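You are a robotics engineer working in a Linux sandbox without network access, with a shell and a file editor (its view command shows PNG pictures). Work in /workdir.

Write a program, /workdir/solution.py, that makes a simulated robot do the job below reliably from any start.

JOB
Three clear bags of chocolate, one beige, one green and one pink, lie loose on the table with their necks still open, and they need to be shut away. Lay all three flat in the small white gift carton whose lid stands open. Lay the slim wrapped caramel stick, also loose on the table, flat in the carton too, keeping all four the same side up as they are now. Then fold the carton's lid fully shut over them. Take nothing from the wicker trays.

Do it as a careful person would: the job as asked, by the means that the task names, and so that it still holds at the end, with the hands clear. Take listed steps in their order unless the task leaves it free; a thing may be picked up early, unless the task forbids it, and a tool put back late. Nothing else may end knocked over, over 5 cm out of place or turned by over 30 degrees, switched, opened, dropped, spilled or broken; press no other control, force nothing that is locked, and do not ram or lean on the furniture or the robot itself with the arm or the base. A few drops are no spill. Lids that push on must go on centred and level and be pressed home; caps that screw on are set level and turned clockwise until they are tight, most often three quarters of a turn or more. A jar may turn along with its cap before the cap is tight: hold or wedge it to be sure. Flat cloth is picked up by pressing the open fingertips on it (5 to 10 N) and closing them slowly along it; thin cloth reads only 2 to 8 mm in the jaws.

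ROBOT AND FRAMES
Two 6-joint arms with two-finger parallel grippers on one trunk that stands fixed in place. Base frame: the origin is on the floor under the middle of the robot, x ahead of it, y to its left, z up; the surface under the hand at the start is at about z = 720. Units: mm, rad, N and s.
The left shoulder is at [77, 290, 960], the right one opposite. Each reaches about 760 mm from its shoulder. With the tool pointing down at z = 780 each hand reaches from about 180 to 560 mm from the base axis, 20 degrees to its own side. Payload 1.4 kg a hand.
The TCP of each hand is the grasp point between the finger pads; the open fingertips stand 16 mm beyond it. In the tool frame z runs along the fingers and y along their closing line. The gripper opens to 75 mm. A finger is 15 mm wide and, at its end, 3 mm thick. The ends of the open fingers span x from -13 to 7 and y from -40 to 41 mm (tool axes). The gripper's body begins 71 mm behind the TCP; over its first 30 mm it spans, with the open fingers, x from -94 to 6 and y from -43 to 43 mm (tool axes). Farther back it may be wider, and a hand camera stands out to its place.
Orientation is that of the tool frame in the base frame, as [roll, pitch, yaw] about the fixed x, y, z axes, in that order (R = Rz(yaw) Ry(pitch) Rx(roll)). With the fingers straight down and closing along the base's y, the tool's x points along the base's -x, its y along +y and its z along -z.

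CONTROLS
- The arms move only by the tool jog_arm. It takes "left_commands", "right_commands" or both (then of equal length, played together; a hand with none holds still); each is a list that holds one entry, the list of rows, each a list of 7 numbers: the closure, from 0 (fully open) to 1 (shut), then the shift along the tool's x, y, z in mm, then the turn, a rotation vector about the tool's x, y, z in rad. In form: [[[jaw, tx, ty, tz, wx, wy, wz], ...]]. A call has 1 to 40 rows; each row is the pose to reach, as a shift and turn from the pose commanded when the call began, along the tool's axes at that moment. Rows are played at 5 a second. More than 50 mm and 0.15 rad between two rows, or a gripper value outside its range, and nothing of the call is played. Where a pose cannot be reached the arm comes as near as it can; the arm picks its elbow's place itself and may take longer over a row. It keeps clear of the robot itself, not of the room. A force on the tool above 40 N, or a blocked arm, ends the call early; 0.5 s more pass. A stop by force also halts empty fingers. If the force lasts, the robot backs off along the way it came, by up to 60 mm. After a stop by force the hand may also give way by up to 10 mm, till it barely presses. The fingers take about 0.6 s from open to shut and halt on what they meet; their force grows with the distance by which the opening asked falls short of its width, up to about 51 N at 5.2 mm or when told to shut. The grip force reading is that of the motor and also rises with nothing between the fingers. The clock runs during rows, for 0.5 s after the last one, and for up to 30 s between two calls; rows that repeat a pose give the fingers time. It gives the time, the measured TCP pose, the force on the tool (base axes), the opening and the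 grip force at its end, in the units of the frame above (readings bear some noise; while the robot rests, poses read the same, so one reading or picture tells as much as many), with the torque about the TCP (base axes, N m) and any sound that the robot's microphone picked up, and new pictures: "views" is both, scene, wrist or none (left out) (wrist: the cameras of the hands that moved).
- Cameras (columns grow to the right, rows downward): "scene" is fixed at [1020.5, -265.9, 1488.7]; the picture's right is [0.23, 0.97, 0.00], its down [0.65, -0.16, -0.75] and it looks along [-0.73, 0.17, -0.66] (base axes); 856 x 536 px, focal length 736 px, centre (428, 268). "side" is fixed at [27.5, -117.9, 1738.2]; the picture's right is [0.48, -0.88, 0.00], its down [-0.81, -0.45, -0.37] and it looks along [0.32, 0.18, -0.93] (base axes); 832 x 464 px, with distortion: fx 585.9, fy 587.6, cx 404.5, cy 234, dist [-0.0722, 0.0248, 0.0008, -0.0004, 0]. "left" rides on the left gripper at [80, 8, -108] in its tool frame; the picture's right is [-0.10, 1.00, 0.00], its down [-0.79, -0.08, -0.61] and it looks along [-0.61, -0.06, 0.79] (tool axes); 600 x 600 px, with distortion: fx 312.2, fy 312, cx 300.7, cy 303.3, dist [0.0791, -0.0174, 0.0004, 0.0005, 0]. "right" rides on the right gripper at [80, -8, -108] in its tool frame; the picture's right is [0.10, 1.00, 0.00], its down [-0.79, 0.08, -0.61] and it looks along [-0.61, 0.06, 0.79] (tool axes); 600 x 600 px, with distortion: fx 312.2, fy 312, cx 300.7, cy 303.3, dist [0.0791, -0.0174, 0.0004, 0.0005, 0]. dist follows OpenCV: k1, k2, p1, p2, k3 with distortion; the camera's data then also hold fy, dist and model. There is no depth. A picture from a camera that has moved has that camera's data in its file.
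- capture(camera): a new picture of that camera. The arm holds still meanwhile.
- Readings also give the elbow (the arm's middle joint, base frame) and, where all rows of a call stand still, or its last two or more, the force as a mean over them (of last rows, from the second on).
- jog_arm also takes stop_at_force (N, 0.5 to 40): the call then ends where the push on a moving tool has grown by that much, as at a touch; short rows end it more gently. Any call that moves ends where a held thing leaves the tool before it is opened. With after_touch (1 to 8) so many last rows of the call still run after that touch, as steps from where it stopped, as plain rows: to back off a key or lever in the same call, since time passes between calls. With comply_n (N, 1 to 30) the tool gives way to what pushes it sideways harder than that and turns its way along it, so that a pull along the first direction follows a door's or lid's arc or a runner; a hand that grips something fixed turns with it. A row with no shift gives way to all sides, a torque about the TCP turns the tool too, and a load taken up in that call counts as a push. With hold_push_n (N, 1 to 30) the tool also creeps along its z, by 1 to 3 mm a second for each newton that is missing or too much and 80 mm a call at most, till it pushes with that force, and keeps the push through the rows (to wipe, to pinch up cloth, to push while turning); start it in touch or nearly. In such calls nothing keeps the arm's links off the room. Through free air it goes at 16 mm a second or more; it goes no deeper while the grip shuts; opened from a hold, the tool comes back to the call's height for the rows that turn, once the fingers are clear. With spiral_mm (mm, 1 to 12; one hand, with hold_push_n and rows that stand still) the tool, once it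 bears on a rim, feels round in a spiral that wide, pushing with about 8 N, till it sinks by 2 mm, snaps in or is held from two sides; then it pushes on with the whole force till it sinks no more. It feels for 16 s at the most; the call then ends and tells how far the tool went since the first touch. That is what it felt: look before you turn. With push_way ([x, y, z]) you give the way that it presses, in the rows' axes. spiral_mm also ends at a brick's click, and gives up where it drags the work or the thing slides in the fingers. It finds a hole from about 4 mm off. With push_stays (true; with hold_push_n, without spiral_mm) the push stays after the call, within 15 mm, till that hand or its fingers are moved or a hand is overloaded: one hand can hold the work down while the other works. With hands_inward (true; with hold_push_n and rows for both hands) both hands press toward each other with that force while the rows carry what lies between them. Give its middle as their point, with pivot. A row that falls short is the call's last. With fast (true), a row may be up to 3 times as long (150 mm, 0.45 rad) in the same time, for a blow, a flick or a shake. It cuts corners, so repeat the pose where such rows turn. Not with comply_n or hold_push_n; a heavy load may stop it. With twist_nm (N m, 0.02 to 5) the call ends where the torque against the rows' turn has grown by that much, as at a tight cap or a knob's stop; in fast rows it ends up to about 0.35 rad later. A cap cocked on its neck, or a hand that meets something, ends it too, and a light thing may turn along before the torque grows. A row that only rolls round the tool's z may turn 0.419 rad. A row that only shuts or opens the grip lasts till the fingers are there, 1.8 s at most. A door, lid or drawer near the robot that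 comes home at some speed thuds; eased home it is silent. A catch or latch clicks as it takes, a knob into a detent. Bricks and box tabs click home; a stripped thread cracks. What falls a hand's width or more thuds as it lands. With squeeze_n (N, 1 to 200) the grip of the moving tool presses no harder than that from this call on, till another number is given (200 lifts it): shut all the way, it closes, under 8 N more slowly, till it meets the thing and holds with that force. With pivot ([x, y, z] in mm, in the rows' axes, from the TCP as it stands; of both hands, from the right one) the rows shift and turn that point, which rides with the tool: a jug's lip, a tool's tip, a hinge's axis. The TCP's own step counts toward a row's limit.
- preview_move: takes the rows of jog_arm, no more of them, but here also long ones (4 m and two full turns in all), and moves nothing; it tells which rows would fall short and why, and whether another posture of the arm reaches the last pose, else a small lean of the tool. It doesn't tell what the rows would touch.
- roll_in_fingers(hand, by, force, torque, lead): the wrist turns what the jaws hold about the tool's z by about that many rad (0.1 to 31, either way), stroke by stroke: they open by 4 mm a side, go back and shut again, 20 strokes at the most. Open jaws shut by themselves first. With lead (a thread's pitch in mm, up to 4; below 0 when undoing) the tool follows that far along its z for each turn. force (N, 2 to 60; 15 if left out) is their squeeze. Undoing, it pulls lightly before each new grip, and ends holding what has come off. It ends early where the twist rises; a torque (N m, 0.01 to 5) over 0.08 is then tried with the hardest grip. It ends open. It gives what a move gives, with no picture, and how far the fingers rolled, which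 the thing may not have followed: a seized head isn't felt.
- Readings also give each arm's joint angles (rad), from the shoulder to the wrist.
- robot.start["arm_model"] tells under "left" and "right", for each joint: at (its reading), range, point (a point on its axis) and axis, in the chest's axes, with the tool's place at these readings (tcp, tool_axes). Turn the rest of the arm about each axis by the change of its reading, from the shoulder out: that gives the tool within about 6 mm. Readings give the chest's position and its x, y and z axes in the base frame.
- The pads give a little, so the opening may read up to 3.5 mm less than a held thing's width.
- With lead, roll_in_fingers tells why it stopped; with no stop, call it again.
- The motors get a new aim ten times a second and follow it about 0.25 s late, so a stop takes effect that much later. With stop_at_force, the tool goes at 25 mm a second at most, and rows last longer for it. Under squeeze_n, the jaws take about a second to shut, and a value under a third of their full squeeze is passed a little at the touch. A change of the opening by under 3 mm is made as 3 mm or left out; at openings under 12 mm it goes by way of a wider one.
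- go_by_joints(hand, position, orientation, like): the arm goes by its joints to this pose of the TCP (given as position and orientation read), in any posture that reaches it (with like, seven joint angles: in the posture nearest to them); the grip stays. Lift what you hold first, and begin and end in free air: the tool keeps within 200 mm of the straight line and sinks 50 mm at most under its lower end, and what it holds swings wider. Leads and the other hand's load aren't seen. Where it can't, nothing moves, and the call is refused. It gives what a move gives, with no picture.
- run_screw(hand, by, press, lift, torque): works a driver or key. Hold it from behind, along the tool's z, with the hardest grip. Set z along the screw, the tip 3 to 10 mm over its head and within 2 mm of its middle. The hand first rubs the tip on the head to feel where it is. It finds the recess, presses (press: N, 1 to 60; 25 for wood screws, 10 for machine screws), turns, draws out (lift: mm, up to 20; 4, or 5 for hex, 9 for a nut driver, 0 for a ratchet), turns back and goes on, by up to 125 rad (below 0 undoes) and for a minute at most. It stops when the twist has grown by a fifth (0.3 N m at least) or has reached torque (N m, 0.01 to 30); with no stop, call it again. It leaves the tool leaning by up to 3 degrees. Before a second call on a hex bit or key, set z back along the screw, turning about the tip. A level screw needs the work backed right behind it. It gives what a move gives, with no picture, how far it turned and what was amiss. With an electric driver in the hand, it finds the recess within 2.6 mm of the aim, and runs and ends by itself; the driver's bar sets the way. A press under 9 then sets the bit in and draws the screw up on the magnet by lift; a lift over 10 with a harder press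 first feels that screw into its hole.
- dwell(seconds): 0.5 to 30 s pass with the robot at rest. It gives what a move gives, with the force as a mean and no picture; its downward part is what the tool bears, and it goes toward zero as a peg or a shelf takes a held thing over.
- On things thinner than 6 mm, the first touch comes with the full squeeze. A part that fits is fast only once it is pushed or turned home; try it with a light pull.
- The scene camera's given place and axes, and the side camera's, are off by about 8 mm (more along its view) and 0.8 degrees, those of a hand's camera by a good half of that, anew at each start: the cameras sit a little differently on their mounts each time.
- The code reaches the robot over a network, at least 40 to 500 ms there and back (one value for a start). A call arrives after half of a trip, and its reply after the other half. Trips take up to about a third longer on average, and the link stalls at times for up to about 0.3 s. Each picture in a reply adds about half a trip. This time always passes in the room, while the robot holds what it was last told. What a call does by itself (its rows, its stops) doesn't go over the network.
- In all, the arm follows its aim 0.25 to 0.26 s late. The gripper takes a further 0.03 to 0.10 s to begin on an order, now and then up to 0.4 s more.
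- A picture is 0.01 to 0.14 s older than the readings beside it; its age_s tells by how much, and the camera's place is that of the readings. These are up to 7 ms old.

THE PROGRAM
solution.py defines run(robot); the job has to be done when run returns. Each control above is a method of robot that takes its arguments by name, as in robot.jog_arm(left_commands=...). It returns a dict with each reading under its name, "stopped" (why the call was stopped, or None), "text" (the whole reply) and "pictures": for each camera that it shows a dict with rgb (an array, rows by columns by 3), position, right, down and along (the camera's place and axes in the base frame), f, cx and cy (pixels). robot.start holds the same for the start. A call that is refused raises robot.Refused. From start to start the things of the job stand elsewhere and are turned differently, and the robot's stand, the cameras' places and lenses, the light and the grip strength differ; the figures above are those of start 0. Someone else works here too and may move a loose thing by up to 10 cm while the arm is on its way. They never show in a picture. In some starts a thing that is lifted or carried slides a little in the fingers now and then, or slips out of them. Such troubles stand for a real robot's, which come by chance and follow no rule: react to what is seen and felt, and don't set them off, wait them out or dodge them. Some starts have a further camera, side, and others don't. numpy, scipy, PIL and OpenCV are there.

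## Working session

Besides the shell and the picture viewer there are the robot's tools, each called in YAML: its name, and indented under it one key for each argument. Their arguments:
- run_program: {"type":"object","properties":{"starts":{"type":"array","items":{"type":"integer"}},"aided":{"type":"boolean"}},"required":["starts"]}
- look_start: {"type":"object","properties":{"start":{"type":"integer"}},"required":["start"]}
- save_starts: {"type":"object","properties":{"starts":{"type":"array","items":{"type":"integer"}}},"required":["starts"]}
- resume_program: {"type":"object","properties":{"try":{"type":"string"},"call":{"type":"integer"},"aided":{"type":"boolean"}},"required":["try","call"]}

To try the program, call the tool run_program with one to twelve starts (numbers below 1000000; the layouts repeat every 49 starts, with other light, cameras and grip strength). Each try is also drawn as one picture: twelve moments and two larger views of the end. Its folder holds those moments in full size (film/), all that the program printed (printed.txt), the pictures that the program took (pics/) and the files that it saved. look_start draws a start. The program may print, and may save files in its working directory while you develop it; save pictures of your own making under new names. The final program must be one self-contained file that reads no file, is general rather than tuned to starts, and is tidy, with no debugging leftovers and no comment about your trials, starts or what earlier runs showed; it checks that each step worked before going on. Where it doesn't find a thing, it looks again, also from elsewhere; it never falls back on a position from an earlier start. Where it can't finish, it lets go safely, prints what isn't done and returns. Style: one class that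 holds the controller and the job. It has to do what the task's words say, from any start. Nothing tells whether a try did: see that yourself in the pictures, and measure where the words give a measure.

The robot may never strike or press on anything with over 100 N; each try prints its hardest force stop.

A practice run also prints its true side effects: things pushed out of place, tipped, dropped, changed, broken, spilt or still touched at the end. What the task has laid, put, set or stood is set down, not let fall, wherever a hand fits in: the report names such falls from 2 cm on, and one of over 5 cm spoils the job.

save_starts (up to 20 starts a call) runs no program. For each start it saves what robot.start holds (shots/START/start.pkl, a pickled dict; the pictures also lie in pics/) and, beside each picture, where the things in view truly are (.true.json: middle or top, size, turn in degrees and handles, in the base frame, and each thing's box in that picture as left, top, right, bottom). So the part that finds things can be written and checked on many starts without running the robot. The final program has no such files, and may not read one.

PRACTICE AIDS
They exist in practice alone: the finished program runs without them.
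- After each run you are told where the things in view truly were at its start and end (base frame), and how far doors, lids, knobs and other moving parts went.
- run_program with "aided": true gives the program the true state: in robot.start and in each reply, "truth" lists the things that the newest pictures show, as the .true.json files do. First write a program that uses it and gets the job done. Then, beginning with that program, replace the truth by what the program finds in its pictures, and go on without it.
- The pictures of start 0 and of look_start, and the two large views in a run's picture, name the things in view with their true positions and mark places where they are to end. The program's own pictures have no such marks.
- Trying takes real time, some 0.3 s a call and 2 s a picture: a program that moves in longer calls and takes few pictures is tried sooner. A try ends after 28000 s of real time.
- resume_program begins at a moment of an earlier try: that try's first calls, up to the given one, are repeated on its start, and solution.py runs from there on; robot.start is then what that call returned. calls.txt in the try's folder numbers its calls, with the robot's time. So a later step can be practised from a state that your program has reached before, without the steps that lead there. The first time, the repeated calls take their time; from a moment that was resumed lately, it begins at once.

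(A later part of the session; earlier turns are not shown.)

```bash
cd /workdir && wc -l src/*.py && cat build.sh && cat src/a_head.py && cat src/b_geo.py
```

```text
   64 src/a_head.py
  162 src/b_geo.py
  164 src/c_arm.py
  371 src/d_see.py
   89 src/dev.py
  250 src/e_plan.py
  379 src/f_job.py
 1479 total
#!/bin/sh
cd /workdir; cat src/a_head.py src/b_geo.py src/c_arm.py src/d_see.py src/e_plan.py src/f_job.py > prog.py
if [ "$1" = final ]; then cp prog.py solution.py; else cat prog.py src/dev.py > solution.py; fi
if [ "$1" = drop ]; then sed -i 's/^_DROP = \[\]/_DROP = list(np.random.default_rng().permutation([15, 40, 60, 85]))/' solution.py; fi
python3 -c "import ast;ast.parse(open('solution.py').read())"; wc -l prog.py
"""Lay three chocolate bags and a caramel stick in a gift carton and fold its lid shut.

The carton, whose shape is known, also serves to calibrate each arm and its camera. Every
packet is found again from close by before it is gripped, and is set down on a stack in the
middle of the carton. Poses are 4 x 4 matrices in the base frame; units are mm, rad and N.
"""
from itertools import product
from types import SimpleNamespace as Record

import cv2
import numpy as np
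from numpy.linalg import inv, norm
from scipy.optimize import least_squares
from scipy.spatial.transform import Rotation

DEG = np.pi / 180
HANDS = {"left": 1, "right": -1}

# The table's height, and the middle and half sizes of the area that is searched.
TABLE = 720.0
AREA_MIDDLE, AREA = (480, 30), (360, 660)

# The carton's frame lies on the table under its middle, with x toward the hinge.
HALF_WIDTH, HALF_LENGTH, RIM, FLOOR = 55.3, 80.5, 38.6, 4.0
LID, FLAP, LID_OPEN = 111.0, 16.0, 121 * DEG

# A packet's frame lies under its middle, with x toward the neck. Film and sweet are half
# sizes; the sweet's middle lies at x = sweet_at. Closing jaws straighten it from up to skew.
BAG = Record(name="bag", film=(63, 23), sweet=(36.5, 16), sweet_at=-20,
             grip=43.5, thick=8.5, skew=30 * DEG)
STICK = Record(name="caramel stick", film=(57, 14), sweet=(32.5, 6), sweet_at=-13,
               grip=28.5, thick=7.0, skew=45 * DEG)

# The arm: which readings are joints, their lag by friction, the links' masses (kg), the
# joints' usual give under load (rad per N m) and the usual error of their readings. At
# home, straight ahead and pointing down, the TCP lies about where it is read.
JOINTS = [0, 1, 3, 4, 5, 6]
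LAG = np.array([3.7, 10.0, 5.7, 4.5, 5.5, 5.2]) * 1e-3
MASSES = np.array([0, 1.47, 0.98, 0.47, 0.4, 0.7])
SAG = np.array([0, 0.6, 0.4, 4.5, 6, 0]) * 1e-3
MISREAD = np.array([0.4, 0.3, 0.3, 2.5, 2.5, 2.5]) * DEG
HOME = np.array([0, 0.2, 1.66, 1.285, 1.571, 0])

# The hand in its tool frame: the widest opening, the point of touch, the open fingers' tips and a
# finger's corners as the camera sees them, and balls (x, y, z, radius) that fill the hand.
JAW = 75.0
TIP = np.array([4.0, 0, 16])
SEEN_TIPS = np.array([[5.2, 39.5, 14.6], [5.2, -39.5, 14.6]])
FINGER_OUTLINE = np.array([[9, -1, 16], [9, 4, 16], [-13, -1, 10], [-38, -1, -25],
                           [-60, -1, -60], [7, 33, -58]])
FINGER_BALLS = np.array([[2, 2, 12, 4], [-7, 2, 11, 4], [0, 3, 0, 6], [-14, 3, -2, 6],
                         [-2, 4, -18, 8], [-25, 4, -18, 8], [-4, 5, -38, 11], [-42, 5, -38, 11],
                         [-8, 5, -60, 15], [-42, 5, -60, 15], [-70, 5, -64, 14]])
TIP_BALLS = 12
PALM_BALLS = np.array([[x, y, -82, 20] for x in (-14, -74) for y in (-27, 0, 27)]
                      + [[-44, 0, z, 36] for z in (-110, -140, -170)]
                      + [[80, 0, -113, 22], [50, 0, -122, 12], [20, 0, -128, 12]])

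# The robot's base plate and mast, with the room that it keeps round them: middles and half sizes.
TRUNK = [((0, 0, 810), (176, 450, 56)), ((-60, 0, 1000), (90, 200, 1000))]

# How far the jaws part to let go, and how far the carton and a packet are slid to make room.
RELEASE, SHOVE, NUDGE = 10.0, 35.0, 65.0


def pose(position=(0, 0, 0), turn=(0, 0, 0)):
    """Poses from positions and rotation vectors, which broadcast against each other."""
    position, turn = np.broadcast_arrays(np.asarray(position, float), np.asarray(turn, float))
    out = np.zeros(position.shape[:-1] + (4, 4))
    rotation = Rotation.from_rotvec(turn.reshape(-1, 3).copy()).as_matrix()
    out[..., :3, :3] = rotation.reshape(out.shape[:-2] + (3, 3))
    out[..., :3, 3], out[..., 3, 3] = position, 1
    return out


def shift(x=0.0, y=0.0, z=0.0):
    return pose(np.stack(np.broadcast_arrays(x, y, z), -1))


def spin(axis, angle):
    return pose(turn=np.multiply.outer(angle, np.eye(3)["xyz".index(axis)]))


def on_table(x, y, yaw):
    return shift(x, y, TABLE) @ spin("z", yaw)


def from_axes(position, axes):
    return pose(position, Rotation.from_matrix(np.transpose(axes)).as_rotvec())


def hand_pose(frame, facing=0.0, pitch=0.0, lean=0.0):
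    """Tool poses with the fingertips at a frame's origin; pitch swings them the way they face."""
    return frame @ spin("z", facing) @ spin("x", lean) @ spin("y", np.pi - pitch) @ pose(-TIP)


def yaw_of(frame):
    return np.arctan2(frame[..., 1, 0], frame[..., 0, 0])


def levelled(frame):
    return on_table(frame[0, 3], frame[1, 3], yaw_of(frame))


def turn_of(frame):
    return Rotation.from_matrix(frame[..., :3, :3]).as_rotvec()


def apart(one, other):
    """Distance between two frames as seen from above."""
    return norm(one[..., :2, 3] - other[..., :2, 3], axis=-1)


def carry(frame, points):
    """Points (n x 3) given in one frame or many, expressed in the parent frame."""
    return points @ np.swapaxes(frame[..., :3, :3], -1, -2) + frame[..., None, :3, 3]


def place_of(frame, point):
    return frame[..., :3, :3] @ point + frame[..., :3, 3]


def angle_about(axis, one, other):
    """The turn about a unit axis that takes one direction to the other."""
    return np.arctan2(np.cross(one, other) @ axis,
                      (one * other).sum(-1) - (one @ axis) * (other @ axis))


def crossing(eyes, guesses):
    """Where the rays from the eyes through guesses at one point meet."""
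    rays = (guesses - eyes) / norm(guesses - eyes, axis=1, keepdims=True)
    weights = 1.003 * np.eye(3) - rays[:, :, None] * rays[:, None]
    return np.linalg.solve(weights.sum(0), np.einsum("nij,nj->i", weights, guesses))


def wrap(angle, period=2 * np.pi):
    return (angle + period / 2) % period - period / 2


def ramp(value, zero, one):
    return np.clip((value - zero) / (one - zero), 0, 1)


def grid(*axes):
    """All combinations of the given values, one flat array for each axis."""
    return [a.ravel().astype(float) for a in np.meshgrid(*axes, indexing="ij")]


def span(limit, step):
    return np.arange(-int(limit / step), int(limit / step) + 1) * step


def project(view, points, camera=None):
    """Pixels at which a view shows the points."""
    camera = view.camera if camera is None else camera
    local = (points - camera[:3, 3]) @ camera[:3, :3]
    depth = np.maximum(local[..., 2], 1e-3)
    x, y = np.clip(local[..., 0] / depth, -1.5, 1.5), np.clip(local[..., 1] / depth, -1.5, 1.5)
    k1, k2, p1, p2, k3 = view.dist
    r = np.minimum(x * x + y * y, 2.5)
    gain = 1 + r * (k1 + r * (k2 + r * k3))
    return np.stack([x * gain + 2 * p1 * x * y + p2 * (r + 2 * x * x),
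                     y * gain + 2 * p2 * x * y + p1 * (r + 2 * y * y)], -1) * view.f + view.centre


def sample(image, pixels, outside=0.0):
    """Values of an image at a list or a table of pixels."""
    table = pixels.reshape(-1, pixels.shape[-2], 2).astype(np.float32)
    values = cv2.remap(image, table, None, cv2.INTER_LINEAR, borderValue=outside)
    return values.reshape(pixels.shape[:-1] + image.shape[2:])


def blur(image, sigma):
    return cv2.GaussianBlur(image.astype(np.float32), (0, 0), sigma)


def cover(mask, pixels):
    """Mark the convex hull of the pixels in a mask."""
    cv2.fillConvexPoly(mask, cv2.convexHull(np.round(pixels).astype(np.int32)), 1)


def outline_of(shape):
    """Points in pairs just inside a packet's long edges, from its foot to its neck."""
    x, y = grid(np.linspace(-1, 1, 7), (-1, 1))
    return np.c_[x * (shape.film[0] - 4), y * (shape.film[1] - 4), 4 + 0 * x]


def carton_faces(lid):
    """Corners of the four walls, the floor, the lid and its flap in the carton's frame."""
    foot = np.array([[1, 1, 0], [1, -1, 0], [-1, -1, 0], [-1, 1, 0]]) * [HALF_WIDTH, HALF_LENGTH, 0]
    rim = foot + [0, 0, RIM]
    out, inward = np.array([[-np.cos(lid), 0, np.sin(lid)], [-np.sin(lid), 0, -np.cos(lid)]])
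    fold = rim[:2] + (LID - 2.3) * out + [[0, -2, 0], [0, 2, 0]]
    walls = [[foot[i], foot[i - 1], rim[i - 1], rim[i]] for i in range(4)]
    return np.array(walls + [foot + [0, 0, 2],
                             [rim[0], rim[1], rim[1] + LID * out, rim[0] + LID * out],
                             [fold[0], fold[1], fold[1] + FLAP * inward, fold[0] + FLAP * inward]])


def unobstructed(points, eye, lid):
    """Which points the carton leaves in sight of the eye (all in the carton's frame)."""
    rays = eye - points
    length = norm(rays, axis=-1)
    free = np.ones(length.shape, bool)
    for face in carton_faces(lid):
        sides = face[[1, 3]] - face[0]
        normal = np.cross(*sides)
        part = ((face[0] - points) @ normal) / (rays @ normal + 1e-9)
        hit = (points + part[..., None] * rays - face[0]) @ sides.T / (sides ** 2).sum(1)
        free &= ~((part * length > 0.5) & (part < 1) & (abs(hit - 0.5) < 0.5).all(-1))
    return free


def carton_edges(eye, lid):
    """Points on the carton's edges that the eye can see, and the edges' directions there."""
    faces = carton_faces(lid)
    lines = [wall[pair] for wall in faces[:4] for pair in ([0, 1], [2, 3], [0, 3])]
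    lines += [faces[5][pair] for pair in ([1, 2], [2, 3], [3, 0])] + [faces[6][[2, 3]]]
    points, along = [], []
    for a, b in lines:
        count = int(norm(b - a) / 8)
        points += [a + (b - a) * (i + 0.5) / count for i in range(count)]
        along += [(b - a) / norm(b - a)] * count
    seen = unobstructed(np.array(points), eye, lid)
    return np.array(points)[seen], np.array(along)[seen]
```

```bash
cd /workdir && cat src/e_plan.py
```

```text
    # ------------------------------------------------------------------ keeping clear

    def balls(self, arm, joints, opening, held=None):
        """Middles and radii of balls that fill the fingers (tips first), hand, load and wrist."""
        tool, points, _ = self.chain(arm, joints + self.misreading(arm, joints))
        fingers = np.vstack(FINGER_BALLS[:, None] * [[1, 1, 1, 1], [1, -1, 1, 1]])
        balls = np.vstack([fingers, PALM_BALLS])
        if held:
            balls = np.vstack([balls, np.insert(carry(held.frame, outline_of(held.shape)), 3, 4, axis=1)])
        wrist = [[0.3, 0.7, 0], [0, 1, 0], [0, 0, 1]] @ points[..., 2:5, :]
        middles = np.concatenate([carry(tool, balls[:, :3]), wrist], -2) + arm.base
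        spread = np.multiply.outer(opening / 2, np.sign(fingers[:, 1:2]))
        middles[..., :len(fingers), :] += spread * tool[..., None, :3, 1]
        return middles, np.r_[balls[:, 3], 34, 46, 48]

    def carton_boxes(self, lid):
        """Frames and half sizes of the carton's walls, lid and flap."""
        boxes = []
        for face in carton_faces(lid)[[0, 1, 2, 3, 5, 6]]:
            sides = face[[1, 3]] - face[0]
            u, v = sides / norm(sides, axis=1, keepdims=True)
            boxes.append((self.carton.frame @ from_axes(face.mean(0), [u, v, np.cross(u, v)]),
                          np.r_[norm(sides, axis=1) / 2, 1]))
        return boxes

    def obstacles(self, arm, but=None):
        """Frames and half sizes of boxes round the robot itself and the loose packets."""
        boxes = [(pose(middle + arm.base), half) for middle, half in TRUNK]
        boxes.append((pose(arm.points[0]), (60, 60, 300)))
        boxes += [(self.tool_at(other) @ shift(z=-110), (120, 70, 130))
                  for other in self.arms.values() if other is not arm]
        return boxes + self.packet_boxes(but)

    def packet_boxes(self, but=None):
        return [(p.frame, (*p.shape.film, p.shape.thick)) for p in self.loose if p is not but]

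    @staticmethod
    def gap(middles, radii, boxes):
        """The least distance from the balls to any of the boxes."""
        points, least = np.ascontiguousarray(middles.reshape(-1, 3).T, np.float32), np.inf
        for frame, half in boxes:
            box = np.float32(np.c_[inv(frame)[:3], half])
            beyond = np.maximum(abs(box[:, :3] @ points + box[:, 3:4]) - box[:, 4:], 0)
            least = np.minimum(least, (beyond * beyond).sum(0))
        return (np.sqrt(least).reshape(middles.shape[:-1]) - radii).min(-1)

    def intrusion(self, middles, radii):
        """How deep the balls reach into space that other things may fill; high up, that counts half."""
        if self.clutter is None:
            return np.zeros(middles.shape[:-2])
        level = np.clip((middles[..., 2] - radii - TABLE) // 20, 1, 14).astype(int)
        depth = radii + 12 + level - self.clutter[(level, *self.cells(middles))]
        return (np.maximum(depth, 0) * np.where(level < 4, 1, 0.5)).max(-1)

    @staticmethod
    def cells(points):
        """Where points lie in the maps of the table, whose cells are 10 mm wide."""
        cell = np.round((np.clip(points[..., :2] - AREA_MIDDLE, np.negative(AREA), AREA) + AREA) / 10)
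        return cell[..., 0].astype(int), cell[..., 1].astype(int)

    def toll(self, arm, ways):
        """Cost of ways through six postures each, and by how much each comes too near to something."""
        joints = np.concatenate([np.linspace(ways[:, i], ways[:, i + 1], count, axis=1)
                                 for i, count in enumerate((8, 11, 16, 11, 8))], 1)
        middles, radii = self.balls(arm, joints, self.opening(arm), arm.held)
        boxes = self.obstacles(arm) + [(pose(), (2000, 2000, TABLE))]
        gap = self.gap(middles, radii, boxes + (self.carton_boxes(self.carton.lid) if self.carton else []))
        steps = norm(np.diff(middles[:, :, [0, -1]], axis=1), axis=-1).mean(-1)
        gone = np.pad(steps, ((0, 0), (1, 0))).cumsum(1)
        wanted = np.minimum(gap[:, :1] - 2 + gone / 12, gap[:, -1:] - 2 + (gone[:, -1:] - gone) / 12)
        lack = np.maximum(np.minimum(wanted, 22) - gap, 0)
        intrusion = self.intrusion(middles, radii)
        cost = gone[:, -1] + 15 * lack.max(1) ** 2 + 60 * lack.mean(1) + 5 * np.maximum(30 - gap, 0).mean(1)
        cost += 20 * np.maximum(steps - 30, 0).max(1) + 20 * (intrusion.max(1) + 2 * intrusion.mean(1))
        if arm.held:
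            cost += (steps * np.maximum(middles[:, 1:, 0, 2] - TABLE - 75, 0)).sum(1) / 20
        return cost, np.maximum(lack.max(1), (intrusion.max(1) - intrusion[:, [0, -1]].max(1)) / 2)

    def route(self, arm, goal):
        """Joint angles along a short, low and clear way to the goal: a plain one, bent if need be."""
        start = self.joints(arm)
        rise, fall, x, y = grid((0, 35, 80, 150), (0, 35, 130), *[span(170, 85 if arm.held else 120)] * 2)
        first = self.joints_for(arm, shift(z=rise) @ self.tool_at(arm, start))[0]
        last = self.joints_for(arm, shift(z=fall) @ self.tool_at(arm, goal))[0]
        middles = [self.joints_for(arm, shift(x, y) @ self.tool_at(arm, first + part * (last - first)))[0]
                   for part in (0.2, 0.8)]
        ways = np.stack(np.broadcast_arrays(start, first, *middles, last, goal), 1)
        for spread in (0.35, 0.3, 0.2, 0.2, 0.12, 0.12, 0.06, 0.06):
            cost, lack = self.toll(arm, ways)
            order = np.argsort(cost)
            ways = ways[np.tile(order[:6], 20)]
            if lack[order[0]] < 5:
                break
            bent = ways[6:, 1:5] + self.random.normal(0, spread, (114, 4, 6)) * self.random.random((114, 4, 1)) ** 2
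            ways[6:, 1:5] = self.joints_for(arm, self.tool_at(arm, np.clip(bent, *arm.limits)))[0]
        if lack[order[0]] > 14:
            raise RuntimeError(f"the {arm.hand} arm has no clear way")
        return ways[0, 1:]

    # ------------------------------------------------------------------ choosing poses

    def strain(self, arm, joints, room, gap, intrusion):
        """Cost of postures near the arm's limits, near obstacles or like ones that failed."""
        cost = 2 * ramp(room, 0.2, 0) ** 2 + 4 * ramp(gap, 16, 0) ** 2 + intrusion / 5
        for hand, tried in self.tried:
            cost = cost + (hand == arm.hand) * ramp(abs(joints - tried).max(-1), 0.3, 0)
        return np.where((gap > 2) & (room > 0.02), cost, np.inf)

    def rate(self, arm, tools, opening, rise, but=None):
        """Cost of coming straight down by rise to each tool pose; infinite where that can't be."""
        joints, room = self.joints_for(arm, tools)
        cost, near = np.full(room.shape, np.inf), room > 0.03
        if near.any():
            way, room = self.joints_for(arm, shift(z=np.linspace(0, rise, 4)) @ tools[near][:, None])
            middles, radii = self.balls(arm, way, np.broadcast_to(opening, near.shape)[near][:, None])
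            gap = self.gap(middles, radii, self.obstacles(arm, but) + self.carton_boxes(self.carton.lid))
            gap = np.minimum(gap, (middles[..., 2] - radii - TABLE + 4)[..., TIP_BALLS:].min(-1)).min(1)
            cost[near] = self.strain(arm, joints[near], room.min(1), gap, self.intrusion(middles[:, 0], radii))
        return cost

    def viewpoints(self, arm, target, distances=(290, 360, 450), margin=70):
        """Roomy postures in which the hand's camera sees the target past the fingers, best first."""
        facing, pitch, lean, far = grid(np.arange(24) * 15 * DEG, np.arange(-15, 46, 15) * DEG,
                                        np.arange(-1, 2) * 25 * DEG, distances)
        sight = carry(arm.mount, np.outer(far, [0, -np.sin(20 * DEG), np.cos(20 * DEG)]))
        joints, room = self.joints_for(arm, hand_pose(pose(target), facing, pitch, lean) @ pose(TIP - sight))
        middles, radii = self.balls(arm, joints, JAW)
        good = ((room > 0.1) & ((middles[..., 2] - radii).min(1) > TABLE + 1.8 * margin)
                & (self.gap(middles, radii, self.obstacles(arm)) > margin / 2)
                & (self.intrusion(middles, radii) == 0))
        if self.carton:
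            into = inv(self.carton.frame)
            eyes = (into @ self.tool_at(arm, joints) @ arm.mount)[:, :3, 3]
            good &= self.gap(middles, radii, self.carton_boxes(self.carton.lid)) > margin
            good &= unobstructed(place_of(into, target), eyes, self.carton.lid)
        if self.clutter is None:
            good &= norm((middles - arm.points[0])[..., :2], axis=-1).max(1) < 460
            good &= abs(middles[..., 1]).max(1) < 360
        if not good.any():
            raise RuntimeError(f"the {arm.hand} hand has nowhere to look from")
        return joints[good][np.argsort((far / 200 + abs(lean) + pitch - room)[good])]

    def berths(self, shape):
        """Frames in which a packet may come down on the stack in the carton, and their costs."""
        side, swing, roll, nod = grid((-1, 1), np.arange(-2, 3) * 8 * DEG,
                                      np.arange(-2, 3) * 6 * DEG, np.arange(-1, 2) * 4 * DEG)
        height = self.stack_height() + abs(roll) * shape.film[1] + abs(nod) * shape.film[0] / 2
        across = 0.6 * np.clip(self.packed[-1].frame[0, 3], -20, 20) if self.packed else 0
        frames = (self.carton.frame @ shift(across) @ spin("z", side * np.pi / 2 + swing)
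                  @ shift(3, 0, height) @ spin("x", roll) @ spin("y", nod))
        return frames, (abs(swing) / 12 + abs(roll) / 6 + abs(nod) / 3) / DEG

    def stack_height(self):
        return FLOOR + sum(packet.shape.thick for packet in self.packed)

    def free_spots(self, packet=None):
        """Frames on bare table where a packet can wait for a better grip."""
        spots = on_table(*grid(np.arange(280, 600, 60), np.arange(-240, 370, 60), np.arange(8) * np.pi / 4))
        bare = self.clutter[0][self.cells(spots[:, :3, 3])] > 70
        boxes = self.packet_boxes(packet) + self.carton_boxes(self.carton.lid)
        return spots[bare & (self.gap(spots[:, None, :3, 3], 80, boxes) > 0)]

    def plan_grip(self, packet, frame=None):
        """The hand and grip that best bring a packet into the carton, or else to a spot between."""
        shape, arms = packet.shape, list(self.arms.values())
        frame = packet.frame if frame is None else frame
        along, facing, pitch = (a[:, None] for a in grid((-45, -28, -12, 5, 20), (0, np.pi),
                                                         np.arange(-45, 46, 7.5) * DEG))
        skew, lean, spare = grid(np.linspace(-1, 1, 7) * shape.skew, np.arange(-1, 2) * 4 * DEG, (26, 12))
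        opening = np.minimum(shape.grip / np.cos(skew) + 20 * np.tan(abs(skew)) + spare, JAW)
        holds, grips = hand_pose(shift(along), facing, pitch), hand_pose(shift(along), facing + skew, pitch, lean)
        awkward = ((pitch - 8 * DEG) / (35 * DEG)) ** 2 + ((along + 12) / 28) ** 2
        berths, price = self.berths(shape)
        take = np.array([self.rate(arm, frame @ grips, opening, 60, packet) for arm in arms])
        take += awkward + 1.5 * abs(skew / shape.skew) ** 1.5 + abs(lean) / (4 * DEG) + (spare < 20)
        stagger = shape.grip / 2 * np.tan(abs(skew))
        swept = carry(frame @ grips, TIP + np.linspace(-0.5, 0.5, 11)[:, None] * opening[:, None, None] * [0, 1, 0])
        take[:, (along - stagger < 12 - shape.film[0]) | (along + stagger > 26)
             | (self.gap(swept, 4, self.packet_boxes(packet) + self.carton_boxes(self.carton.lid)) < 0)] = np.inf
        put = np.array([self.rate(arm, berths @ holds, shape.grip + RELEASE, 50, packet) for arm in arms])
        onward, spots = (put + price).min(2, keepdims=True), [None]
        if (take + onward).min() > take.min() + 3.5:
            spots += list(self.free_spots(packet))
            rests = [np.array([self.rate(arm, spot @ holds, JAW, 60, packet) for arm in arms])
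                     for spot in spots[1:]]
            onward = np.dstack([onward] + [3 + rest + (rest + awkward + onward).min() for rest in rests])
        cost = take.min(2) + onward.min(2)
        i, j = np.unravel_index(cost.argmin(), cost.shape)
        return Record(cost=cost.min(), arm=arms[i], hold=holds[j, 0], spot=spots[onward[i, j].argmin()],
                      grip=grips[j, take[i, j].argmin()], opening=opening[take[i, j].argmin()])

    def plan_fold(self):
        """The hand, and the tool poses in which its shut fingers lead the lid's edge down."""
        offset, facing, pitch, lean = grid((-45, 0, 45), np.arange(24) * 15 * DEG,
                                           np.arange(-20, 41, 12) * DEG, np.arange(-2, 3) * 15 * DEG)
        hands, lid = hand_pose(np.eye(4), facing, pitch, lean), self.carton.lid
        angles = np.linspace(lid, min(lid, 6 * DEG), int(lid / (10 * DEG)) + 2)
        slant = np.arctan2(-hands[:, 2, 2], hands[:, 0, 2])[:, None]
        edge = shift(HALF_WIDTH - LID * np.cos(angles), offset[:, None], RIM + 3 + LID * np.sin(angles))
        lap = np.minimum(angles, slant)
        arcs = edge @ shift(18 * np.cos(lap), 0, -18 * np.sin(lap)) @ hands[:, None]
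        start = shift(32 * np.sin(lid), 0, 20 * max(np.cos(lid), 0)) @ arcs[:, :1]
        tools, costs = self.carton.frame @ np.concatenate([start, arcs], 1), []
        for arm in self.arms.values():
            joints, room = self.joints_for(arm, tools[:, 1:])
            cost = np.where(room.min(1) > 0.03, self.rate(arm, tools[:, 0], 0.0, 30), np.inf)
            near = np.isfinite(cost)
            middles, radii = self.balls(arm, joints[near], 0.0)
            gaps = [self.gap(middles[:, i, TIP_BALLS:], radii[TIP_BALLS:],
                             self.obstacles(arm) + self.carton_boxes(angle)) for i, angle in enumerate(angles)]
            cost[near] += self.strain(arm, joints[near, 0], room[near].min(1), np.min(gaps, 0),
                                      self.intrusion(middles, radii).max(1))
            costs.append(cost + abs(offset) / 60 + 2 * (1 + hands[:, 2, 2]) + np.maximum(hands[:, 0, 0], 0)
                         + 2 * np.maximum(hands[:, 0, 2], 0))
        return self.cheapest(costs, tools)

    def plan_push(self, start, length, but=None):
        """The hand, and the tool poses in which its shut fingertips go along a frame's x axis."""
        facing, pitch, lean = (a[:, None] for a in grid(np.arange(18) * 20 * DEG, np.arange(-30, 46, 15) * DEG,
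                                                        np.arange(-1, 2) * 12 * DEG))
        tools = hand_pose(start @ shift(np.linspace(0, length, 3)), facing, pitch, lean)
        return self.cheapest([np.where(self.joints_for(arm, tools[:, -1])[1] > 0.03, 0, np.inf)
                              + self.rate(arm, tools if but else tools[:, :1], 0.0, 45, but).max(1)
                              + (abs(np.cos(facing)) / 2 + abs(pitch) + abs(lean))[:, 0]
                              for arm in self.arms.values()], tools)

    def plan_shove(self, away):
        """The push from within, on one of its walls, that slides the carton about this way."""
        way = np.round(np.arctan2(*(away @ self.carton.frame[:2, :2])[::-1]) / (np.pi / 2)) * np.pi / 2
        wall = abs(np.cos(way)) * HALF_WIDTH + abs(np.sin(way)) * HALF_LENGTH
        return self.plan_push(self.carton.frame @ spin("z", way) @ shift(wall - 17, 0, RIM - 13), SHOVE + 9)

    def plan_nudge(self, packet):
        """The push that best slides a packet over bare table; its cost takes in the grip after it."""
        plans, boxes = [Record(cost=np.inf)], self.packet_boxes(packet) + self.carton_boxes(self.carton.lid)
        for side in range(4):
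            start = (packet.frame @ shift(side % 2 * packet.shape.sweet_at) @ spin("z", side * np.pi / 2)
                     @ shift(-packet.shape.film[side % 2] - 16))
            after = pose(NUDGE * start[:3, 0]) @ packet.frame
            outline = carry(after, outline_of(packet.shape))
            if self.clutter[0][self.cells(outline)].min() > 0 and self.gap(outline, 15, boxes) > 0:
                plans.append(self.plan_push(start, NUDGE + 10, packet))
                if np.isfinite(plans[-1].cost):
                    plans[-1].cost += self.plan_grip(packet, after).cost
        return min(plans, key=lambda plan: plan.cost)

    def cheapest(self, costs, tools):
        i, j = np.unravel_index(np.argmin(costs), np.shape(costs))
        return Record(cost=np.min(costs), arm=list(self.arms.values())[i], tools=tools[j])
```

```bash
cd /workdir && cat src/f_job.py
```

```text
    # ------------------------------------------------------------------ getting ready

    def park(self, arm):
        """Draw an arm back, high and to its own side, with its camera on the table."""
        side = HANDS[arm.hand]
        self.travel(arm, self.joints_for(arm, hand_pose(shift(330, 300 * side, 1005), -0.8 * side, 0.3))[0])
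        self.set_jaw(arm, JAW)

    def make_way(self, arm=None):
        """Park every arm but this one."""
        for other in self.arms.values():
            if other is not arm:
                self.park(other)

    def prepare(self):
        """Find the carton, calibrate the arms and cameras on it and map the table."""
        self.make_way()
        self.carton = self.search_carton([self.look(name) for name in self.nudges])
        if not self.carton:
            raise RuntimeError("the carton is not to be seen")
        views = []
        for arm in self.arms.values():
            self.calibrate(arm, views)
        for name in self.nudges:
            view = self.look(name)
            nudge = self.register(view, 60)
            if nudge is not None:
                self.nudges[name] = nudge @ self.nudges[name]
                views.append(view)
        self.note_packets(views)
        self.map_clutter(views)

    def calibrate(self, arm, views):
        """Add views of the carton from unlike postures till they agree on the arm's errors."""
        for view in self.tour(arm, self.viewpoints(arm, place_of(self.carton.frame, [15, 0, 55])), 12):
            fit = self.sight_carton(view, (0,) if views else (0, np.pi))
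            if fit:
                view.carton = inv(view.camera) @ fit.frame
                view.weight = np.linalg.cholesky(inv(4 * fit.spread + np.diag([0.5] * 3 + [6e-6] * 3))).T
                views.append(view)
                self.carton.frame = self.fit_arms(views)
                own = [view for view in views if view.name == arm.hand]
                if len(own) >= 5 and max(view.miss for view in views) < 4:
                    return self.park(arm)
                if len(own) >= 5:
                    del views[np.argmax([view.miss for view in views])]
        raise RuntimeError(f"the {arm.hand} hand's views of the carton disagree")

    def fit_arms(self, views):
        """Fit the arms' errors to their views of the carton and of their fingertips. Gives the carton's frame."""
        arms = [arm for arm in self.arms.values() if any(view.name == arm.hand for view in views)]
        groups = [[view for view in views if view.name == arm.hand] for arm in arms]
        tips = [self.fingertips(arm, group) for arm, group in zip(arms, groups)]
        cartons, weights = np.array([view.carton for view in views]), np.array([view.weight for view in views])
        guess = levelled(views[0].camera @ cartons[0])

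        def apply(x):
            for arm, own in zip(arms, x[3:].reshape(-1, 21)):
                arm.offset, arm.sag = own[:6] * MISREAD, SAG * (1 + 0.4 * own[6:12])
                arm.mount = arm.given_mount @ pose(3.5 * own[12:15], 0.35 * DEG * own[15:18])
                arm.base += (self.chain(arm, HOME)[0] - self.tool_at(arm, HOME))[:3, 3] + 2 * own[18:]
            carton = guess @ shift(*30 * x[:2]) @ spin("z", x[2] / 20)
            cameras = np.concatenate([self.tool_at(arm, np.array([view.joints for view in group])) @ arm.mount
                                      for arm, group in zip(arms, groups)])
            errors = inv(carton) @ cameras @ cartons
            return carton, cameras, np.c_[errors[:, :3, 3], turn_of(errors)]

        def misfit(x):
            errors = (weights @ apply(x)[2][..., None]).ravel()
            pixels = [project(group[0], SEEN_TIPS, arm.mount) - seen for arm, group, seen in zip(arms, groups, tips)]
            return np.r_[errors, np.arcsinh(np.ravel(pixels)), x[3:]]

        carton, cameras, errors = apply(least_squares(misfit, np.zeros(3 + 21 * len(arms)), max_nfev=30).x)
        for view, camera, error in zip(views, cameras, errors):
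            view.camera, view.miss = camera, norm(error[:3])
        return carton

    def survey(self):
        """With both arms out of the way, see where the carton and the loose packets are now."""
        self.make_way()
        views = [self.look(name) for name in (*self.nudges, *HANDS)]
        self.track_carton(views)
        self.note_packets(views)
        return views

    def push(self, plan, deepest):
        """Come down with shut fingers beside a thing and slide it along."""
        arm = plan.arm
        self.make_way(arm)
        self.set_jaw(arm, 0)
        self.travel(arm, self.joints_for(arm, shift(z=40) @ plan.tools[0])[0])
        self.slide(arm, shift(z=26) @ plan.tools[0])
        height = self.lower(arm, plan.tools[0], deepest)
        self.follow(arm, self.joints_for(arm, shift(z=0.6 * height - 3) @ plan.tools[1:])[0], 6)
        self.lift(arm, 45)

    def shove_carton(self, away):
        """Slide the carton a little, about this way, to make room for a hand."""
        plan, self.shoved = self.plan_shove(away), True
        if not np.isfinite(plan.cost):
            raise RuntimeError("no hand reaches into the carton to slide it")
        self.push(plan, 0)

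    # ------------------------------------------------------------------ packing

    def find(self, shape):
        """The loose packet of this shape that is best taken next, looked for till one shows."""
        def doubt(packet):
            return 20 * ramp(packet.score, 1.8, 1.25)

        def found():
            return [packet for packet in self.loose if packet.shape is shape]

        views = self.survey()
        for x, y in ((330, 0), (330, -200), (330, 200), (560, 250), (560, -150), (560, 50), (330, 400)):
            for arm in self.arms.values():
                if y * HANDS[arm.hand] > -100 and not any(doubt(packet) < 12 for packet in found()):
                    self.travel(arm, self.viewpoints(arm, (x, y, TABLE))[0])
                    views.append(self.look(arm.hand))
                    self.note_packets(views)
                    self.park(arm)
        if not found():
            raise RuntimeError(f"no loose {shape.name} is to be seen")
        return min(found(), key=lambda packet: self.plan_grip(packet).cost + doubt(packet))

    def find_stray(self):
        """Locate from two sides the packet that slipped or was laid askew; it may lie on something."""
        self.survey()
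        stray, sights = self.stray, []
        arm, shape = stray.arm, stray.shape
        ends = np.array([[shape.sweet_at + x * shape.sweet[0], 0, shape.thick - 1] for x in (-1, 1)])
        postures = self.viewpoints(arm, place_of(levelled(stray.frame), [0, 0, 15]), (230, 280), 30)
        for view in self.tour(arm, postures[:40], 5):
            self.register(view, 12)
            packet = self.fit_stray(view)
            if packet.sweet < 0.45 or packet.colour < 0.5:
                continue
            sights.append(np.vstack([view.camera[:3, 3], carry(packet.frame, ends)]))
            for earlier in sights[:-1]:
                eyes, feet, necks = np.stack([earlier, sights[-1]], 1)
                found = np.array([crossing(eyes, feet), crossing(eyes, necks)])
                way, miss = found[1] - found[0], project(view, found) - project(view, sights[-1][1:])
                if norm(eyes[1] - eyes[0]) > 70 and abs(miss).max() < 4 and abs(norm(way) - np.ptp(ends[:, 0])) < 6:
                    stray.frame = packet.frame = self.settle(
                        pose(found.mean(0)) @ spin("z", np.arctan2(way[1], way[0]))
                        @ spin("y", -np.arcsin(way[2] / norm(way))) @ pose(-ends.mean(0)))
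                    self.loose = [other for other in self.loose if apart(other.frame, packet.frame) > 30]
                    return packet
        self.stray = None
        raise RuntimeError(f"the {shape.name} is not where it was left")

    def settle(self, frame):
        """A measured frame, made level if it lies about flat on the table or on the stack."""
        level = self.stack_height() if self.in_carton(frame) else 0
        flat = abs(frame[2, 3] - TABLE - level) < 5 and abs(frame[2, 0]) < 0.12
        return shift(z=level) @ levelled(frame) if flat else frame

    def refind(self, arm, packet):
        """Look at a packet from close by and bring its frame and colour up to date."""
        film, rosy = (0.3, packet.rosy) if self.stray else (1.0, None)
        seen = self.fit_packet(self.look(arm.hand), packet.shape, packet.frame, 24, film=film, rosy=rosy)
        if seen.total < 0.7 or apart(seen.frame, packet.frame) > 22:
            raise RuntimeError(f"the {packet.shape.name} is not where it was seen")
        packet.frame, packet.rosy = seen.frame, seen.rosy

    def approach(self, packet):
        """Bring the hand that is to take a packet near it. Gives the plan for the grip."""
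        plan, arm = self.plan_grip(packet), None
        for _ in range(2):
            if plan.arm is not arm and np.isfinite(plan.cost):
                arm = plan.arm
                choices = self.viewpoints(arm, place_of(packet.frame, [0, 0, 5]), (230, 280, 340), 30)[:25]
                near = self.joints_for(arm, packet.frame @ plan.grip)[0]
                self.make_way(arm)
                self.travel(arm, choices[norm(choices - near, axis=1).argmin()])
                self.refind(arm, packet)
                plan = self.plan_grip(packet)
        return plan

    def make_room(self, packet, cost):
        """Where a grip is awkward, slide the packet or else the carton. Tells whether it did."""
        if cost > 3 and packet.frame[2, 3] < TABLE + 1 and not self.in_carton(packet.frame):
            plan = self.plan_nudge(packet)
            if plan.cost < cost:
                self.push(plan, 20)
                self.stray = None
                return True
        if np.isfinite(cost):
            return False
        if apart(self.carton.frame, packet.frame) > 200:
            raise RuntimeError(f"no grip brings the {packet.shape.name} to the carton")
        self.shove_carton((self.carton.frame - packet.frame)[:2, 3])
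        return True

    def pick(self, packet, plan):
        """Grip a packet by its long edges, with the fingertips on what it lies on, and lift it."""
        arm = plan.arm
        self.tried.append((arm.hand, self.joints_for(arm, packet.frame @ plan.grip)[0]))
        self.make_way(arm)
        self.set_jaw(arm, plan.opening)
        self.travel(arm, self.joints_for(arm, shift(z=34) @ packet.frame @ plan.grip)[0])
        self.refind(arm, packet)
        self.slide(arm, shift(z=22) @ packet.frame @ plan.grip)
        self.lower(arm, packet.frame @ plan.grip, 20 if packet.frame[2, 3] < TABLE + 5 else 4)
        self.set_jaw(arm, 0)
        if not self.holds(arm, packet.shape):
            raise RuntimeError(f"the {arm.hand} hand has missed the {packet.shape.name}")
        arm.held = Record(shape=packet.shape, rosy=packet.rosy, frame=inv(plan.hold), origin=packet.frame)
        self.loose, self.stray = [other for other in self.loose if other is not packet], None
        self.lift(arm, 35)
        self.check_hold(arm, self.look(arm.hand), 1.0)

    def holds(self, arm, shape):
        return -6 < self.opening(arm) - shape.grip < 10

    def check_hold(self, arm, view, film):
        """See that the packet is still in the fingers, and how it lies there now."""
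        held, tool = arm.held, self.tool_at(arm)
        if not self.holds(arm, held.shape):
            raise RuntimeError(f"the {held.shape.name} has slipped out of the {arm.hand} hand")
        squashed = Record(**vars(held.shape))
        squashed.film, squashed.sweet = np.array([squashed.film, squashed.sweet]) * [1, 0.9]
        seen = self.fit_packet(view, squashed, tool @ held.frame, 18, 15.5 * DEG, film, held.rosy)
        if seen.sweet < 0.35:
            raise RuntimeError(f"the {held.shape.name} lies askew in the {arm.hand} hand")
        held.frame = inv(tool) @ seen.frame

    def landing(self, arm, spots):
        """The tool pose that lays the held packet on one of the spots, or else on the stack."""
        shape = arm.held.shape
        frames, price = self.berths(shape) if spots is None else (spots, 0)
        tools = frames @ inv(arm.held.frame)
        cost = price + self.rate(arm, tools, shape.grip + RELEASE, 40)
        cost += 0.3 * norm(self.joints_for(arm, tools)[0] - self.joints(arm), axis=1)
        if not np.isfinite(cost.min()):
            raise RuntimeError(f"the {shape.name} can't be set down as it is held")
        return tools[cost.argmin()]

    def set_down(self, arm, tool, rise):
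        """Come straight down by rise to the tool pose, let go at the touch and go up again."""
        self.travel(arm, self.joints_for(arm, shift(z=rise) @ tool)[0])
        self.slide(arm, shift(z=rise - 4) @ tool)
        self.slide(arm, shift(z=17) @ tool)
        if not -14 < self.lower(arm, tool, 20) < 12:
            raise RuntimeError(f"the {arm.held.shape.name} does not come to rest where it should")
        self.set_jaw(arm, self.opening(arm) + RELEASE)
        self.part_with(arm, False)
        self.lift(arm, rise + 10)
        self.set_jaw(arm, JAW)

    def part_with(self, arm, fallen):
        """Note that a hand is empty; its packet is stray till it is known where that lies."""
        held, arm.held = arm.held, None
        self.stray = Record(arm=arm, shape=held.shape, rosy=held.rosy, fallen=fallen,
                            frame=self.tool_at(arm) @ held.frame)

    def set_aside(self, arm, spots):
        """Lay the held packet on one of these spots on the table."""
        self.set_down(arm, self.landing(arm, spots), 32)
        self.stray = None

    def lay(self, arm):
        """Lay the held packet on the stack in the carton. Gives it as it is then seen."""
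        held, level = arm.held, self.stack_height()
        tool = self.landing(arm, None)
        self.travel(arm, self.joints_for(arm, shift(*20 * tool[:2, 0], RIM + 24 - level) @ tool)[0])
        view = self.look(arm.hand)
        self.check_hold(arm, view, 0.0)
        cover(view.hidden, project(view, carry(self.tool_at(arm) @ held.frame, outline_of(held.shape)[:10])))
        self.track_carton([view])
        self.set_down(arm, self.landing(arm, None), RIM + 16 - level)
        frame = shift(z=level) @ levelled(self.stray.frame)
        return self.fit_packet(self.look(arm.hand), held.shape, frame, 18, 15.5 * DEG, 0.0, held.rosy)

    def count_in(self, packet, across=16):
        """Count a packet as packed if it lies flat in the carton and this near its middle line."""
        frame = inv(self.carton.frame) @ packet.frame
        inside = (abs(carry(frame, outline_of(packet.shape))) < [HALF_WIDTH, HALF_LENGTH - 3, RIM + 2]).all()
        if not (inside and packet.sweet > 0.5 and abs(frame[0, 3]) < across):
            return False
        self.packed.append(Record(shape=packet.shape, frame=frame))
        self.stray, self.tried = None, []
        return True

    def pack(self, shape):
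        """Bring one more packet into the carton, by way of the table if one grip won't do."""
        for _ in range(4):
            packet = self.find_stray() if self.stray else self.find(shape)
            if self.stray:
                # One that fell or lies off the stack is laid anew, if the fingers get round it.
                across = 0 if self.stray.fallen else 16
                if self.count_in(packet, across if self.plan_grip(packet).cost < 6 else HALF_WIDTH):
                    return
            plan = self.approach(packet)
            if self.make_room(packet, plan.cost):
                continue
            self.pick(packet, plan)
            if plan.spot is not None:
                self.set_aside(plan.arm, plan.spot[None])
            elif self.count_in(self.lay(plan.arm)):
                return
        raise RuntimeError(f"the {shape.name} does not lie in the carton")

    # ------------------------------------------------------------------ the lid

    def see_lid(self, arm):
        """Look at the carton and measure how far its lid stands open."""
        for goal in self.viewpoints(arm, place_of(self.carton.frame, [0, 0, RIM]))[:30:10]:
            self.travel(arm, goal)
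            view = self.look(arm.hand)
            fit = self.best_fit([self.match_carton([view], self.carton.frame, lids * DEG, 40, 15.5 * DEG)[0]
                                 for lids in (np.arange(2), np.arange(4, 40, 4), np.arange(40, 125, 6))], 0.7)
            if fit:
                self.carton = Record(frame=levelled(fit.frame), lid=max(fit.lid, 0))
                return
        raise RuntimeError("the lid is not to be seen")

    def shut_lid(self):
        """Fold the lid down with the fingertips, press it home and see that it is shut."""
        self.survey()
        plan = self.plan_fold()
        if plan.cost > 4 and not self.shoved:
            self.shove_carton(np.array([1.0, 0]))
            self.survey()
            plan = self.plan_fold()
        if not np.isfinite(plan.cost):
            self.shoved = False
            raise RuntimeError("no hand reaches round the lid")
        arm, tools = plan.arm, plan.tools
        self.set_jaw(arm, 0)
        joints = self.joints_for(arm, tools)[0]
        self.travel(arm, joints[0])
        self.follow(arm, joints[1:], 8)
        self.lower(arm, shift(z=TABLE + RIM + 1 - place_of(tools[-1], TIP)[2]) @ tools[-1], 24, firm=1.6)
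        self.lift(arm, 60)
        self.carton.lid = 0.0
        self.see_lid(arm)
        if self.carton.lid > 3 * DEG:
            raise RuntimeError(f"the lid stands {self.carton.lid / DEG:.0f} degrees open")

    # ------------------------------------------------------------------ the job

    def let_go(self):
        """After a failed step: put back what is held, open the hands and raise them."""
        for arm in self.arms.values():
            if arm.held and self.holds(arm, arm.held.shape):
                spots = np.concatenate([self.free_spots(), [arm.held.origin]])
                self.set_aside(arm, spots[spots[:, 2, 3] < TABLE + 1])
            elif arm.held:
                self.part_with(arm, True)
            if place_of(self.tool_at(arm), TIP)[2] < TABLE + RIM + 10:
                self.set_jaw(arm, max(arm.jaw, self.opening(arm) + RELEASE))
                self.lift(arm, 45)

    def attempt(self, step, *arguments):
        """Do a step, anew after each setback. Tells whether it was done."""
        for _ in range(5):
            try:
                self.let_go()
                step(*arguments)
                return True
            except (RuntimeError, self.robot.Refused) as setback:
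                print(f"Setback: {setback}.")
        return False

    def run(self):
        steps = [("finding the carton", self.prepare)]
        steps += [(f"laying the {which} bag in", self.pack, BAG) for which in ("first", "second", "third")]
        steps += [("laying the caramel stick in", self.pack, STICK), ("shutting the lid", self.shut_lid)]
        while steps and self.attempt(*steps[0][1:]):
            del steps[0]
        for arm in self.arms.values():
            self.attempt(self.park, arm)
        print("Not done: " + ", ".join(step[0] for step in steps) + "." if steps else "The job is done.")


def run(robot):
    CartonPacker(robot).run()
```

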